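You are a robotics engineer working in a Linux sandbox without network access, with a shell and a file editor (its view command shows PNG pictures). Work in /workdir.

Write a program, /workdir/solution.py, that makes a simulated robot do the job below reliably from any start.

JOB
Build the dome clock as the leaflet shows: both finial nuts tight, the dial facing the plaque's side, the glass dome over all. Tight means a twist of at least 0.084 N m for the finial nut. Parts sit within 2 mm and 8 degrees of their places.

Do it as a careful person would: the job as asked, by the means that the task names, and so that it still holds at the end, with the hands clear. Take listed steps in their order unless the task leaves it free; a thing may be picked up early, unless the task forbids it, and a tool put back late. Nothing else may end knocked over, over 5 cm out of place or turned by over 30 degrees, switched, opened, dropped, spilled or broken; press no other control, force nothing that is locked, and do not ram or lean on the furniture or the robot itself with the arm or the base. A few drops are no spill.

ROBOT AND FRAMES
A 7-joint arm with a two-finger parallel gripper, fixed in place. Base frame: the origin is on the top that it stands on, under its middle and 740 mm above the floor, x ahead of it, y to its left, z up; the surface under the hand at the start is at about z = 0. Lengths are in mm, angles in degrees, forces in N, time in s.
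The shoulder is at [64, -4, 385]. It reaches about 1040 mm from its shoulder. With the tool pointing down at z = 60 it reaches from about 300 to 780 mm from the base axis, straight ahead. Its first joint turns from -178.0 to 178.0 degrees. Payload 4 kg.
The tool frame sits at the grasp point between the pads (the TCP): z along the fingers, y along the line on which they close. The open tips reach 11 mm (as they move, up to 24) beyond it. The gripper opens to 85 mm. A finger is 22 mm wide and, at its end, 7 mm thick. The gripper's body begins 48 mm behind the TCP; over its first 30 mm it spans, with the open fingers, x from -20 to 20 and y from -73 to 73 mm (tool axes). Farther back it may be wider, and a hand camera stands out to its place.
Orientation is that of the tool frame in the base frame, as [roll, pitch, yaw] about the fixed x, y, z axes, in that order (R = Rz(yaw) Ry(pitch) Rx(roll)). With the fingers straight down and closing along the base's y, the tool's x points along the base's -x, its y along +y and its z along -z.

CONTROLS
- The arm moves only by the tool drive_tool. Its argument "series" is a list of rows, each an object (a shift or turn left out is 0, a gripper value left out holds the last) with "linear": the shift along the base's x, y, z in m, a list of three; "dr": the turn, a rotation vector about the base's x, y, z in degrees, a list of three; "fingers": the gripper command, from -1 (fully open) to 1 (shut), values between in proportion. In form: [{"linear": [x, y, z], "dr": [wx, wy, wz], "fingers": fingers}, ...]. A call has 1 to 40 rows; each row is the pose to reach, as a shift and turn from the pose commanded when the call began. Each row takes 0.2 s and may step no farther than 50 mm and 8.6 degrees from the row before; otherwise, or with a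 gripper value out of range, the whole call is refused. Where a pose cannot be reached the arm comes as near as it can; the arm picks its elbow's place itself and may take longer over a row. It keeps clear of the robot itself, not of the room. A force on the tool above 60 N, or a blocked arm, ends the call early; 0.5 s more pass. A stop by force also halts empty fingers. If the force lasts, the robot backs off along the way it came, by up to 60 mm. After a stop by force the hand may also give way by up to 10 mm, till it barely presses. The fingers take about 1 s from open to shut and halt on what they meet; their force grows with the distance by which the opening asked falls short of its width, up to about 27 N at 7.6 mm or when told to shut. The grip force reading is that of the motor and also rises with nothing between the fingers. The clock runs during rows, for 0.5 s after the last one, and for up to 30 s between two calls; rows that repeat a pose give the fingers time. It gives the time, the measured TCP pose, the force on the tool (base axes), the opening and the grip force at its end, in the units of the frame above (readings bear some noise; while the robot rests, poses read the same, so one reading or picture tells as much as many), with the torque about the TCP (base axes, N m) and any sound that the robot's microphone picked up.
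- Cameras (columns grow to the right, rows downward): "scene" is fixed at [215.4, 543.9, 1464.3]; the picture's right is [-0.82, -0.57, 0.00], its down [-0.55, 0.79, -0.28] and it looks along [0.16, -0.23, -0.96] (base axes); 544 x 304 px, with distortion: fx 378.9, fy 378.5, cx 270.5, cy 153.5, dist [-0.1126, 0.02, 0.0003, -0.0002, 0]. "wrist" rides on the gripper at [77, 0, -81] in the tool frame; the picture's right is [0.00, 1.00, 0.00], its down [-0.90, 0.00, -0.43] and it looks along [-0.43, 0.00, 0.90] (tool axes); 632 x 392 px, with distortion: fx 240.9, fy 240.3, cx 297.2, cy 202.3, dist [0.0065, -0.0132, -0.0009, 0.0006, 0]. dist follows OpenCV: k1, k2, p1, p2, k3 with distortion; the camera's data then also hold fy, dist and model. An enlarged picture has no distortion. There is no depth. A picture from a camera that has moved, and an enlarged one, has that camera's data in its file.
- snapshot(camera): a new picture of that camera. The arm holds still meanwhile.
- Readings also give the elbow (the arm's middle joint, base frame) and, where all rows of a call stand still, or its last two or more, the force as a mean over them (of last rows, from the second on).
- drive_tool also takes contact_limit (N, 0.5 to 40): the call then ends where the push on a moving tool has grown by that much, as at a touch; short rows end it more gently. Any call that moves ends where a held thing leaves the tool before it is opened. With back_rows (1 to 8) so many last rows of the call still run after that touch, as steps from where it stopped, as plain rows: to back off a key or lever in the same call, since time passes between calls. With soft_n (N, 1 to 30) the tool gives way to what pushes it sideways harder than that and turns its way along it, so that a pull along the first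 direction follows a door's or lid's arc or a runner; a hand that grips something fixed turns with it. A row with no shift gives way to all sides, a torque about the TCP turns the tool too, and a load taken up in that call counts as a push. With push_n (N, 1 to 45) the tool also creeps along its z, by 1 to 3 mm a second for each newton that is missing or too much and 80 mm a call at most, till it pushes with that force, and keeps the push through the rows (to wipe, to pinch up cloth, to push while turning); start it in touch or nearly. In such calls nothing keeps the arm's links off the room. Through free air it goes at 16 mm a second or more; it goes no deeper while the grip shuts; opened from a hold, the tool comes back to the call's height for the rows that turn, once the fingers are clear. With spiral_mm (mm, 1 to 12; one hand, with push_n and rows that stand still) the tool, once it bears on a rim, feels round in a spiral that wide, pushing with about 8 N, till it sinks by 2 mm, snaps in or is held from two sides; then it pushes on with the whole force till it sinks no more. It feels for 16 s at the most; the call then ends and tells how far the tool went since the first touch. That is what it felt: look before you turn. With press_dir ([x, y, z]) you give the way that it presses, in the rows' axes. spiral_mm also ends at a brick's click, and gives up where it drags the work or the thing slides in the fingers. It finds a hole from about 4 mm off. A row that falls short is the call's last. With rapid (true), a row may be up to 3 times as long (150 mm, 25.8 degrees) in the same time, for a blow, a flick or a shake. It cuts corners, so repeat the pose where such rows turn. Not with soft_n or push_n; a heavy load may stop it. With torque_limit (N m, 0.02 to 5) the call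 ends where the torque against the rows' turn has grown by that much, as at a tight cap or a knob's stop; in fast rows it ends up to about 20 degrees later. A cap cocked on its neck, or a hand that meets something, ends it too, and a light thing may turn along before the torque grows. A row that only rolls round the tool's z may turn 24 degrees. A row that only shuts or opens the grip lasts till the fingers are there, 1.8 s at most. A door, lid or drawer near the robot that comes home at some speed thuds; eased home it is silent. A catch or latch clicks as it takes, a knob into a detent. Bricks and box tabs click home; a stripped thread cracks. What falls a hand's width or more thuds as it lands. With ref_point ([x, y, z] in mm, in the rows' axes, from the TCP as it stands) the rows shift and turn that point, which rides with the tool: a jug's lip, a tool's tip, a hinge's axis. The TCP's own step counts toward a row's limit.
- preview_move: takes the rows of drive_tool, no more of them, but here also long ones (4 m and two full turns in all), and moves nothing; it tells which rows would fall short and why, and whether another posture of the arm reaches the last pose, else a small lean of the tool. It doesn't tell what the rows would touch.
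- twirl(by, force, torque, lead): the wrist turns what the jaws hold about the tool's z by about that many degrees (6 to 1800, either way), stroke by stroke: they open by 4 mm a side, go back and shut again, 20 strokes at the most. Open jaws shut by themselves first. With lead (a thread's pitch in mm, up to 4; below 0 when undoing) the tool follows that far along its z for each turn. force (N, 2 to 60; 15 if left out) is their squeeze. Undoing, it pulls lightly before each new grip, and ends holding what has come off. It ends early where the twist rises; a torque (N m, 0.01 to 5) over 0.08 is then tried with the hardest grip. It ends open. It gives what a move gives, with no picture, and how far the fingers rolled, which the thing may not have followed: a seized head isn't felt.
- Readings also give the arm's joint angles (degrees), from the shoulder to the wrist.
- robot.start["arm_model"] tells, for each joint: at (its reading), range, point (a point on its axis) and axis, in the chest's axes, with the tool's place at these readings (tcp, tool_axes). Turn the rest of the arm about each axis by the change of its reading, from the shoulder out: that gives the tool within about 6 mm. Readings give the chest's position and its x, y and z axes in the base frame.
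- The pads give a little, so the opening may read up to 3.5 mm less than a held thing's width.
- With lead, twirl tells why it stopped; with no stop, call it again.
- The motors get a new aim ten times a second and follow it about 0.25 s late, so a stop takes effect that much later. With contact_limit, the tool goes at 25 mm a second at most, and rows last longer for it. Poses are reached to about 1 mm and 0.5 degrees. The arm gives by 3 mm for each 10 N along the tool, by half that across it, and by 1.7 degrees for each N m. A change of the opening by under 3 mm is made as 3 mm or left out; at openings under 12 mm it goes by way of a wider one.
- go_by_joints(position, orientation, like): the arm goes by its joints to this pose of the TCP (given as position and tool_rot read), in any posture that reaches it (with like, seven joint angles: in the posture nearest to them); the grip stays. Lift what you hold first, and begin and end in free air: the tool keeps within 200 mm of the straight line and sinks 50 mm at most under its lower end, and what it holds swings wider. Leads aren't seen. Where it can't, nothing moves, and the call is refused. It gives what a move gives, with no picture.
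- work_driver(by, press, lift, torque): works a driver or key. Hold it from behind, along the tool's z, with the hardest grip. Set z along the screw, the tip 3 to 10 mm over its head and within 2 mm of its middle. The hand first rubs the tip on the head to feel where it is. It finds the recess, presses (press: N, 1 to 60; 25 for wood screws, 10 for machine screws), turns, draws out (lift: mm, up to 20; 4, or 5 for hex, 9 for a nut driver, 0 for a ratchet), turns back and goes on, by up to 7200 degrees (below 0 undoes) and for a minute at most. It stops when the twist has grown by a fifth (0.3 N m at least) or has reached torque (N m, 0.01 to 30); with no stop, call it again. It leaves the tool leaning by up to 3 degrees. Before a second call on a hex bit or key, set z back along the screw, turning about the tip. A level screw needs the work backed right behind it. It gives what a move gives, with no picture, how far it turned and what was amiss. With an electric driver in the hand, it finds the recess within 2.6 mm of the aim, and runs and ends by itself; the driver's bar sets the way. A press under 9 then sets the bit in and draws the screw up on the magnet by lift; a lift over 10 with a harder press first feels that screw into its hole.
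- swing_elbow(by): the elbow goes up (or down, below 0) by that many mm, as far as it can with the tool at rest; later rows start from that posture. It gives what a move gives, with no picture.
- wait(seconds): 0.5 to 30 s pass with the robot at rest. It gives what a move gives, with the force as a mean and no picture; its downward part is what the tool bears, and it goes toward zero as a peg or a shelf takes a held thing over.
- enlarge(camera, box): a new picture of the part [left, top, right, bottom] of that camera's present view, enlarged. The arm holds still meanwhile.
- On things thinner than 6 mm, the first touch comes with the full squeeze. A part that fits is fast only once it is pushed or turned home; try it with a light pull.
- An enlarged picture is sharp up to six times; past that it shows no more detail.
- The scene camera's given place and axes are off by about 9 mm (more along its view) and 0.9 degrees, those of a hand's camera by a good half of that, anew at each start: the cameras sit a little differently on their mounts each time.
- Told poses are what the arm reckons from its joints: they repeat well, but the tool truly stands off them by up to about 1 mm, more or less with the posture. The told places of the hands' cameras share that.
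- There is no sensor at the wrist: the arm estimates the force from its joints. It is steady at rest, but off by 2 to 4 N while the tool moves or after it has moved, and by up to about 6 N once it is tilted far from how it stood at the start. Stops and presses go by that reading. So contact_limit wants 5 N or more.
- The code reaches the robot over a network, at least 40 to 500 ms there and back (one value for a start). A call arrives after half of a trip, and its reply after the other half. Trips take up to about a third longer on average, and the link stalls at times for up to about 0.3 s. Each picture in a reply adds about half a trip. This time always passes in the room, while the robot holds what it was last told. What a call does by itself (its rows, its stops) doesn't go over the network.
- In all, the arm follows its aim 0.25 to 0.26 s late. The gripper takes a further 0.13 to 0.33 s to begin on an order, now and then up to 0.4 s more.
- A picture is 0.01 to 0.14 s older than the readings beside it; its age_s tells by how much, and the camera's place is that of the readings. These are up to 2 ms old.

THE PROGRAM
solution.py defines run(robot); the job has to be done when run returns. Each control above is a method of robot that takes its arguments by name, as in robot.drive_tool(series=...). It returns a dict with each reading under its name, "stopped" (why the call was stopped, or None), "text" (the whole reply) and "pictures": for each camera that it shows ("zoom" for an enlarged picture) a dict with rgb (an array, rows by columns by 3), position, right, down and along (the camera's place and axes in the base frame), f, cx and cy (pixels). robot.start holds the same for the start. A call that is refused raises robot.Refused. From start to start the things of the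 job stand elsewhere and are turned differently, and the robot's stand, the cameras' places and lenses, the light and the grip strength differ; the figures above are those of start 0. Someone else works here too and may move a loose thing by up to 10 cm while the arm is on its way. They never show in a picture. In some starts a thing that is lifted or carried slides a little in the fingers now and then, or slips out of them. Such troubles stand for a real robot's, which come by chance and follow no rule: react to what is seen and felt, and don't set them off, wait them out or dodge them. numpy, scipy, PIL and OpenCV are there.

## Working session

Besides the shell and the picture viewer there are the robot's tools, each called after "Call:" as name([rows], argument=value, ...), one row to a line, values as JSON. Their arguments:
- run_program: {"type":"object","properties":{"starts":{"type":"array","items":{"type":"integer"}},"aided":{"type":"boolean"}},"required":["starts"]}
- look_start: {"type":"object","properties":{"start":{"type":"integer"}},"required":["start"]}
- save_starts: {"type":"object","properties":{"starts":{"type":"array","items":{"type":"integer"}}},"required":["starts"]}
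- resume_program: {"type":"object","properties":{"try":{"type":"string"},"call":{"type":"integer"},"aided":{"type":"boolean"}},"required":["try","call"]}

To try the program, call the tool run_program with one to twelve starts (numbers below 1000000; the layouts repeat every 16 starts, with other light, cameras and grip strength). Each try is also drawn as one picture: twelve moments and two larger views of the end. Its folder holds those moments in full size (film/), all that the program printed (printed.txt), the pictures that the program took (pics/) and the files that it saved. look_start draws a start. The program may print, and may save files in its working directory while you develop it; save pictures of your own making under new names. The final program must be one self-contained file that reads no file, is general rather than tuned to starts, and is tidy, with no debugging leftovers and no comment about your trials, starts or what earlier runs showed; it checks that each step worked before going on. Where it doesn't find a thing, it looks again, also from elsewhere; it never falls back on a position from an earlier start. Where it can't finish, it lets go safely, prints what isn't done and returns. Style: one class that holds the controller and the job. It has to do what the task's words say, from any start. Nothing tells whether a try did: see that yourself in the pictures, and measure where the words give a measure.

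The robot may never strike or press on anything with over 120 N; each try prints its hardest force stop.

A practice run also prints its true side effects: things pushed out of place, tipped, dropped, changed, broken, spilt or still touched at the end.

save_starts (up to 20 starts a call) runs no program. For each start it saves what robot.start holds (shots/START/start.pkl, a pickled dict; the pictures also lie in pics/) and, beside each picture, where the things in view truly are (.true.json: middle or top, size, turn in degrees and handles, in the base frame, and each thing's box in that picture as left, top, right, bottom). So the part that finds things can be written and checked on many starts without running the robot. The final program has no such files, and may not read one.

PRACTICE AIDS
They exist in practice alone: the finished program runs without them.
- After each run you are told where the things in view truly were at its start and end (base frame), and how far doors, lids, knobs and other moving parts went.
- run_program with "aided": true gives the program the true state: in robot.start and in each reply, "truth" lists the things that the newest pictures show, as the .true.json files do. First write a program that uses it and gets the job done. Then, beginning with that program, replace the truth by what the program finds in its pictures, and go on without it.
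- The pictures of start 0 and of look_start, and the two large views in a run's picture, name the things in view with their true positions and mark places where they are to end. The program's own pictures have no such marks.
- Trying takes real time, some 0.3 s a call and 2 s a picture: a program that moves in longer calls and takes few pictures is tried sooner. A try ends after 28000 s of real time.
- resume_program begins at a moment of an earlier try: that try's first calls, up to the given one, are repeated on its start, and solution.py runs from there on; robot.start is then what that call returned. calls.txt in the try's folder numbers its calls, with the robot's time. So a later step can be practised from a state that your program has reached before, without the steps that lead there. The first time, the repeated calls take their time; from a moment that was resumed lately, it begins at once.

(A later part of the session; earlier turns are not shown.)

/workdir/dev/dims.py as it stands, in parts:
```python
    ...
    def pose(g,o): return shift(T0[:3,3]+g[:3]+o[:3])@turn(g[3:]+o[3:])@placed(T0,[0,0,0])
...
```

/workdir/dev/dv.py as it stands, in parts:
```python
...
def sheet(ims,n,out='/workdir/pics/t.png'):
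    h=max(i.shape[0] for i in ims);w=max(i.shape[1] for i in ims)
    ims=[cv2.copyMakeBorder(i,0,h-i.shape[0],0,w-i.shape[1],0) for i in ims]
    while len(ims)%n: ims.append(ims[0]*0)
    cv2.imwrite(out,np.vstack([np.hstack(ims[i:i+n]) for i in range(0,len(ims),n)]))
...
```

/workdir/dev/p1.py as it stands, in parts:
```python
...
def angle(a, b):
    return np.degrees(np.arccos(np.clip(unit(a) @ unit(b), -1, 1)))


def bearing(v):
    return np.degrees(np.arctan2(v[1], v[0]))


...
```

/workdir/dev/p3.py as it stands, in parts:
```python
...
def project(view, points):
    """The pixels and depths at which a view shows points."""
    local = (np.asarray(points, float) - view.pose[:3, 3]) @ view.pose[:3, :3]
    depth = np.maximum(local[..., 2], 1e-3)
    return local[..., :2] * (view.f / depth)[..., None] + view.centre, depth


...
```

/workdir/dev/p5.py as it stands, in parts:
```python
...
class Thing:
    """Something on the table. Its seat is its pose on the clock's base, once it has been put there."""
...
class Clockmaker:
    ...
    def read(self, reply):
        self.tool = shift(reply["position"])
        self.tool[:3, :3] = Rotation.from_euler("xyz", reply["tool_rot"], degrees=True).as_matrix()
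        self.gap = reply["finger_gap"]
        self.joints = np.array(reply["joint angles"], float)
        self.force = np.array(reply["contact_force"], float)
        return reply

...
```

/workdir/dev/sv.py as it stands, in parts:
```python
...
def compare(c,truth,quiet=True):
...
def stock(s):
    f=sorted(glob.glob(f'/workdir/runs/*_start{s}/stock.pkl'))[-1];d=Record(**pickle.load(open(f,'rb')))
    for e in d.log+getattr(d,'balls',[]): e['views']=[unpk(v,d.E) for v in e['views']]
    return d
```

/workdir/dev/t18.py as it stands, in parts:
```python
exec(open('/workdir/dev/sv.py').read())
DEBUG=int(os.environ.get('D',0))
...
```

Call:
run_program(starts=[37,38,41,43,46,47], aided=true)

```text
start 37: the program ran to its end; ended at 583 s after 293 calls; force stops 0; side effects: none; picture: runs/016_start37/film.png
truly, at the start (base frame, mm): dome clock base middle [464.0, 123.0, 50.0], turned -133.0 degrees; guard cup middle [539.0, 199.0, 12.0], turned 6.0 degrees; pendulum carrier middle [678.0, 251.0, 38.0], turned -141.0 degrees; pendulum ball middle [754.0, 149.0, 8.0], turned -28.0 degrees; pendulum ball middle [308.0, 163.0, 8.0], turned -166.0 degrees; pendulum ball middle [602.0, 375.0, 17.0], turned -21.0 degrees; pendulum ball middle [608.0, 81.0, 8.0], turned 120.0 degrees; column plinth middle [436.0, 340.0, 5.0], turned 35.0 degrees; fluted column middle [743.0, 260.0, 37.0], turned -118.0 degrees; column plinth middle [535.0, 375.0, 5.0], turned 31.0 degrees; fluted column middle [708.0, 194.0, 37.0], turned -118.0 degrees; clock platform middle [350.0, -11.0, 25.0], turned -133.0 degrees; dome clock movement middle [354.0, 221.0, 27.0], turned -122.0 degrees; dial crest middle [364.0, -84.0, 27.0], turned -133.0 degrees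; glass dome middle [288.0, -243.0, 89.0], turned 161.0 degrees; finial nut middle [450.0, -140.0, 7.0], turned -159.0 degrees
truly, at the end (base frame, mm): dome clock base middle [464.0, 123.0, 50.0], turned -133.0 degrees; pendulum carrier middle [678.0, 251.0, 38.0], turned -141.0 degrees; pendulum ball middle [308.0, 163.0, 8.0], turned -166.0 degrees; column plinth middle [436.0, 340.0, 5.0], turned 35.0 degrees; clock platform middle [350.0, -11.0, 25.0], turned -133.0 degrees; dome clock movement middle [354.0, 221.0, 27.0], turned -122.0 degrees; glass dome middle [288.0, -243.0, 89.0], turned 161.0 degrees; movement parts board middle [372.0, -31.0, 11.0], turned -133.0 degrees; pendulum parts board middle [647.0, 260.0, 13.0], turned -118.0 degrees; leaflet middle [671.0, -77.0, 133.0], turned -135.0 degrees
missing [] 11 60

start 38: the program ran to its end; ended at 654 s after 324 calls; force stops 0; side effects: none; picture: runs/016_start38/film.png
truly, at the start (base frame, mm): dome clock base middle [566.0, 101.0, 50.0], turned -134.0 degrees; guard cup middle [719.0, 129.0, 11.0], turned -43.0 degrees; pendulum carrier middle [518.0, 354.0, 29.0], turned 139.0 degrees; pendulum ball middle [776.0, 391.0, 8.0], turned 124.0 degrees; pendulum ball middle [764.0, 353.0, 8.0], turned -13.0 degrees; pendulum ball middle [530.0, 340.0, 8.0], turned 45.0 degrees; pendulum ball middle [627.0, 432.0, 8.0], turned 117.0 degrees; column plinth middle [653.0, 271.0, 14.0], turned -10.0 degrees; fluted column middle [774.0, 237.0, 37.0], turned -135.0 degrees; column plinth middle [450.0, 363.0, 5.0], turned 168.0 degrees; fluted column middle [721.0, 184.0, 37.0], turned -135.0 degrees; clock platform middle [325.0, 52.0, 25.0], turned -131.0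 degrees; dome clock movement middle [680.0, 59.0, 27.0], turned -21.0 degrees; dial crest middle [341.0, -20.0, 27.0], turned -131.0 degrees; glass dome middle [241.0, -147.0, 89.0], turned -40.0 degrees; finial nut middle [475.0, 295.0, 7.0], turned -122.0 degrees
truly, at the end (base frame, mm): dome clock base middle [566.0, 101.0, 50.0], turned -134.0 degrees; guard cup middle [719.0, 129.0, 11.0], turned -43.0 degrees; pendulum carrier middle [518.0, 354.0, 29.0], turned 139.0 degrees; pendulum ball middle [776.0, 391.0, 8.0], turned 124.0 degrees; pendulum ball middle [764.0, 353.0, 8.0], turned -13.0 degrees; pendulum ball middle [530.0, 340.0, 8.0], turned 45.0 degrees; pendulum ball middle [627.0, 432.0, 8.0], turned 117.0 degrees; column plinth middle [653.0, 271.0, 14.0], turned -10.0 degrees; fluted column middle [774.0, 237.0, 37.0], turned -135.0 degrees; column plinth middle [450.0, 363.0, 5.0], turned 168.0 degrees; fluted column middle [721.0, 184.0, 37.0], turned -135.0 degrees; clock platform middle [325.0, 52.0, 25.0], turned -131.0 degrees; dome clock movement middle [680.0, 59.0, 27.0], turned -21.0 degrees; dial crest middle [341.0, -20.0, 27.0], turned -131.0 degrees; glass dome middle [241.0, -147.0, 89.0], turned -40.0 degrees; finial nut middle [475.0, 295.0, 7.0], turned -122.0 degrees
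missing [] 12 65

start 41: the program ran to its end; ended at 568 s after 299 calls; force stops 0; side effects: none; picture: runs/016_start41/film.png
truly, at the start (base frame, mm): dome clock base middle [465.0, 194.0, 50.0], turned -137.0 degrees; guard cup middle [288.0, 357.0, 7.0], turned -43.0 degrees; pendulum carrier middle [642.0, 220.0, 27.0], turned -55.0 degrees; pendulum ball middle [524.0, 484.0, 8.0], turned -21.0 degrees; pendulum ball middle [351.0, 232.0, 8.0], turned -20.0 degrees; pendulum ball middle [605.0, 104.0, 8.0], turned 68.0 degrees; pendulum ball middle [483.0, 296.0, 8.0], turned -118.0 degrees; column plinth middle [577.0, 155.0, 5.0], turned -160.0 degrees; fluted column middle [730.0, 357.0, 37.0], turned -128.0 degrees; column plinth middle [734.0, 397.0, 14.0], turned 158.0 degrees; fluted column middle [684.0, 298.0, 37.0], turned -128.0 degrees; clock platform middle [333.0, 98.0, 25.0], turned -137.0 degrees; dome clock movement middle [442.0, -51.0, 15.0], turned 105.0 degrees; dial crest middle [342.0, 24.0, 27.0], turned -137.0 degrees; glass dome middle [251.0, -114.0, 89.0], turned 92.0 degrees; finial nut middle [367.0, 281.0, 7.0], turned 63.0 degrees
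truly, at the end (base frame, mm): dome clock base middle [465.0, 194.0, 50.0], turned -137.0 degrees; guard cup middle [288.0, 357.0, 7.0], turned -43.0 degrees; pendulum carrier middle [642.0, 220.0, 27.0], turned -55.0 degrees; pendulum ball middle [524.0, 484.0, 8.0], turned -21.0 degrees; pendulum ball middle [351.0, 232.0, 8.0], turned -20.0 degrees; pendulum ball middle [605.0, 104.0, 8.0], turned 68.0 degrees; pendulum ball middle [483.0, 296.0, 8.0], turned -118.0 degrees; fluted column middle [730.0, 357.0, 37.0], turned -128.0 degrees; column plinth middle [734.0, 397.0, 14.0], turned 158.0 degrees; fluted column middle [684.0, 298.0, 37.0], turned -128.0 degrees; clock platform middle [333.0, 98.0, 25.0], turned -137.0 degrees; dome clock movement middle [442.0, -51.0, 15.0], turned 105.0 degrees; glass dome middle [251.0, -114.0, 89.0], turned 92.0 degrees; finial nut middle [367.0, 281.0, 7.0], turned 63.0 degrees; finial nut middle [208.0, 36.0, 7.0], turned -42.0 degrees; pendulum parts board middle [636.0, 374.0, 13.0], turned -128.0 degrees
missing [] 11 60

start 43: the program ran to its end; ended at 694 s after 294 calls; force stops 0; side effects: none; picture: runs/016_start43/film.png
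truly, at the start (base frame, mm): dome clock base middle [507.0, 145.0, 50.0], turned -120.0 degrees; guard cup middle [491.0, 307.0, 10.0], turned -58.0 degrees; pendulum carrier middle [327.0, 297.0, 29.0], turned 43.0 degrees; pendulum ball middle [485.0, 390.0, 8.0], turned 54.0 degrees; pendulum ball middle [544.0, 484.0, 8.0], turned -158.0 degrees; pendulum ball middle [694.0, 277.0, 17.0], turned 50.0 degrees; column plinth middle [646.0, 500.0, 5.0], turned -144.0 degrees; fluted column middle [704.0, 308.0, 37.0], turned -135.0 degrees; column plinth middle [643.0, 294.0, 14.0], turned 16.0 degrees; fluted column middle [651.0, 255.0, 37.0], turned -135.0 degrees; clock platform middle [322.0, 88.0, 25.0], turned -135.0 degrees; dome clock movement middle [461.0, -30.0, 15.0], turned 27.0 degrees; dial crest middle [333.0, 15.0, 27.0], turned -135.0 degrees; glass dome middle [276.0, -157.0, 89.0], turned -56.0 degrees; finial nut middle [441.0, 406.0, 7.0], turned -120.0 degrees; finial nut middle [242.0, 167.0, 7.0], turned -15.0 degrees
truly, at the end (base frame, mm): dome clock base middle [507.0, 145.0, 50.0], turned -120.0 degrees; guard cup middle [409.0, 294.0, 7.0], turned 62.0 degrees; pendulum ball middle [485.0, 390.0, 8.0], turned 54.0 degrees; pendulum ball middle [544.0, 484.0, 8.0], turned -158.0 degrees; pendulum ball middle [680.0, 173.0, 8.0], turned 3.0 degrees; column plinth middle [646.0, 500.0, 5.0], turned -144.0 degrees; fluted column middle [704.0, 308.0, 37.0], turned -135.0 degrees; fluted column middle [651.0, 255.0, 37.0], turned -135.0 degrees; clock platform middle [322.0, 88.0, 25.0], turned -135.0 degrees; dome clock movement middle [461.0, -30.0, 15.0], turned 27.0 degrees; glass dome middle [276.0, -157.0, 89.0], turned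 -56.0 degrees; finial nut middle [441.0, 406.0, 7.0], turned -120.0 degrees; pendulum parts board middle [612.0, 336.0, 13.0], turned -135.0 degrees; movement parts board middle [343.0, 67.0, 11.0], turned -135.0 degrees; leaflet middle [682.0, 14.0, 133.0], turned -134.0 degrees
missing [] 11 55

start 46: the program ran to its end; ended at 747 s after 300 calls; force stops 0; side effects: none; picture: runs/016_start46/film.png
truly, at the start (base frame, mm): dome clock base middle [569.0, 95.0, 50.0], turned -164.0 degrees; guard cup middle [414.0, 230.0, 7.0], turned 52.0 degrees; pendulum carrier middle [359.0, 173.0, 29.0], turned -88.0 degrees; pendulum ball middle [554.0, 396.0, 8.0], turned -121.0 degrees; pendulum ball middle [602.0, 344.0, 17.0], turned 83.0 degrees; pendulum ball middle [492.0, 273.0, 8.0], turned 74.0 degrees; pendulum ball middle [615.0, -34.0, 8.0], turned -153.0 degrees; column plinth middle [844.0, 244.0, 5.0], turned -66.0 degrees; fluted column middle [773.0, 245.0, 37.0], turned -142.0 degrees; fluted column middle [714.0, 199.0, 37.0], turned -142.0 degrees; clock platform middle [392.0, 18.0, 25.0], turned -135.0 degrees; dome clock movement middle [375.0, -172.0, 27.0], turned -125.0 degrees; dial crest middle [404.0, -56.0, 27.0], turned -135.0 degrees; glass dome middle [251.0, -135.0, 89.0], turned -120.0 degrees; finial nut middle [285.0, 113.0, 7.0], turned -48.0 degrees; finial nut middle [495.0, -85.0, 16.0], turned -91.0 degrees
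truly, at the end (base frame, mm): dome clock base middle [569.0, 95.0, 50.0], turned -164.0 degrees; guard cup middle [414.0, 230.0, 7.0], turned 52.0 degrees; pendulum carrier middle [359.0, 173.0, 29.0], turned -88.0 degrees; pendulum ball middle [554.0, 396.0, 8.0], turned -121.0 degrees; pendulum ball middle [492.0, 273.0, 8.0], turned 74.0 degrees; pendulum ball middle [615.0, -34.0, 8.0], turned -153.0 degrees; clock platform middle [392.0, 18.0, 25.0], turned -135.0 degrees; dome clock movement middle [375.0, -172.0, 27.0], turned -125.0 degrees; dial crest middle [404.0, -56.0, 27.0], turned -135.0 degrees; glass dome middle [251.0, -135.0, 89.0], turned -120.0 degrees; finial nut middle [285.0, 113.0, 7.0], turned -48.0 degrees; pendulum parts board middle [685.0, 285.0, 13.0], turned -142.0 degrees; movement parts board middle [414.0, -3.0, 11.0], turned -135.0 degrees; leaflet middle [742.0, -77.0, 133.0], turned -135.0 degrees
missing [] 11 58

start 47: the program ran to its end; ended at 565 s after 286 calls; force stops 0; side effects: none; picture: runs/016_start47/film.png
truly, at the start (base frame, mm): dome clock base middle [455.0, 37.0, 50.0], turned -131.0 degrees; guard cup middle [660.0, 73.0, 7.0], turned -49.0 degrees; pendulum carrier middle [579.0, 268.0, 36.0], turned -2.0 degrees; pendulum ball middle [557.0, 380.0, 8.0], turned 106.0 degrees; pendulum ball middle [499.0, 168.0, 8.0], turned 46.0 degrees; pendulum ball middle [579.0, -2.0, 8.0], turned 80.0 degrees; pendulum ball middle [587.0, -48.0, 8.0], turned 49.0 degrees; column plinth middle [524.0, -34.0, 5.0], turned 80.0 degrees; fluted column middle [679.0, 239.0, 37.0], turned -119.0 degrees; column plinth middle [506.0, 258.0, 14.0], turned 67.0 degrees; fluted column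 middle [642.0, 174.0, 37.0], turned -119.0 degrees; clock platform middle [322.0, -53.0, 25.0], turned -135.0 degrees; dome clock movement middle [363.0, 182.0, 27.0], turned -168.0 degrees; dial crest middle [333.0, -126.0, 27.0], turned -135.0 degrees; glass dome middle [228.0, -219.0, 89.0], turned 61.0 degrees; finial nut middle [381.0, -257.0, 7.0], turned -6.0 degrees
truly, at the end (base frame, mm): dome clock base middle [455.0, 37.0, 50.0], turned -131.0 degrees; guard cup middle [660.0, 73.0, 7.0], turned -49.0 degrees; pendulum carrier middle [579.0, 268.0, 36.0], turned -2.0 degrees; pendulum ball middle [557.0, 380.0, 8.0], turned 106.0 degrees; pendulum ball middle [499.0, 168.0, 8.0], turned 46.0 degrees; pendulum ball middle [579.0, -2.0, 8.0], turned 80.0 degrees; pendulum ball middle [587.0, -48.0, 8.0], turned 49.0 degrees; column plinth middle [524.0, -34.0, 5.0], turned 80.0 degrees; fluted column middle [679.0, 239.0, 37.0], turned -119.0 degrees; column plinth middle [506.0, 258.0, 14.0], turned 67.0 degrees; fluted column middle [642.0, 174.0, 37.0], turned -119.0 degrees; clock platform middle [322.0, -53.0, 25.0], turned -135.0 degrees; dome clock movement middle [363.0, 182.0, 27.0], turned -168.0 degrees; dial crest middle [333.0, -126.0, 27.0], turned -135.0 degrees; glass dome middle [228.0, -219.0, 89.0], turned 61.0 degrees; finial nut middle [284.0, 75.0, 7.0], turned 26.0 degrees
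missing [] 11 63
```

```bash
cd /workdir && cat > dev/t20.py <<'EOF'
exec(open('/workdir/dev/sv.py').read())
ims=[]
for s in map(int,sys.argv[1:]):
    d=stock(s);c=Record(things=[Thing(KN[n],T) for n,T in d.things])
    print(s,[f"{e['result'][0][-5:]}{e['result'][2]:.2f}" if e['result'] else None for e in d.log],compare(c,d.truth))
    for b in d.balls:
        t=min([t for t in d.truth if 'ball' in t['name']],key=lambda t:np.linalg.norm(t['centre']-b['centre']))
        row=[]
        for v in b['views']:
            p,dep=project(v,b['centre']);r=int(11*v.f/dep)
            im=cv2.resize(cv2.getRectSubPix(v.rgb,(2*r,2*r),tuple(map(float,p)))[...,::-1],(128,128),interpolation=cv2.INTER_AREA);im=(255*(im/255)**.75).astype('u1')
            e=v.pose[:3,3]-b['centre'];cv2.putText(im,f"{t['tilt']} {angle(e,Z):.0f} {bearing(e):.0f}",(2,10),0,.38,(255,255,0),1);row.append(im)
        ims+=row+[row[0]*0]*(5-len(row))
sheet(ims,10)
EOF
python3 dev/t20.py 37 38 41 43 46 47
```

```text
37 ['ement0.54', 'rrier0.62', 'd cup0.59', 'linth0.66', 'linth0.66', ' ball0.68', ' ball0.65', 'l nut0.54', 'l nut0.56', ' ball0.68', ' ball0.74'] ['finial nut [538.  -7.] e[ 88.4 132.6   0.4] tilt 90/90 dy 0']
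38 ['ement0.47', 'rrier0.55', 'd cup0.51', 'linth0.62', 'linth0.62', 'l nut0.53', ' ball0.62', ' ball0.63', ' ball0.64', 'l nut0.49', None, ' ball0.70'] ['finial nut [439. 109.] e[ -35.9 -186.3    0.2] tilt 89/90 dy 0']
41 ['ement0.68', 'rrier0.63', 'd cup0.72', 'linth0.69', 'l nut0.61', 'linth0.68', 'l nut0.55', ' ball0.68', ' ball0.67', ' ball0.73', ' ball0.73'] ['finial nut [208.  36.] e[-158.9 -245.1    0. ] tilt 90/90 dy 0']
43 ['ement0.65', 'rrier0.66', 'd cup0.75', 'linth0.71', 'linth0.66', 'l nut0.55', ' ball0.73', ' ball0.72', ' ball0.75', 'l nut0.55', ' ball0.78'] []
46 ['ement0.56', 'rrier0.62', 'd cup0.69', 'l nut0.56', 'linth0.55', 'linth0.69', 'l nut0.56', ' ball0.64', ' ball0.69', ' ball0.65', ' ball0.66'] ['movement [ 376. -172.] e[ 1.1 -0.  -3.6] tilt 180/0 dy 0']
47 ['ement0.49', 'rrier0.50', 'd cup0.63', 'l nut0.54', 'linth0.61', 'linth0.59', 'l nut0.45', ' ball0.69', ' ball0.69', ' ball0.58', ' ball0.57'] ['finial nut [286.  75.] e[-95.2 332.5   0.6] tilt 90/90 dy 0']
```

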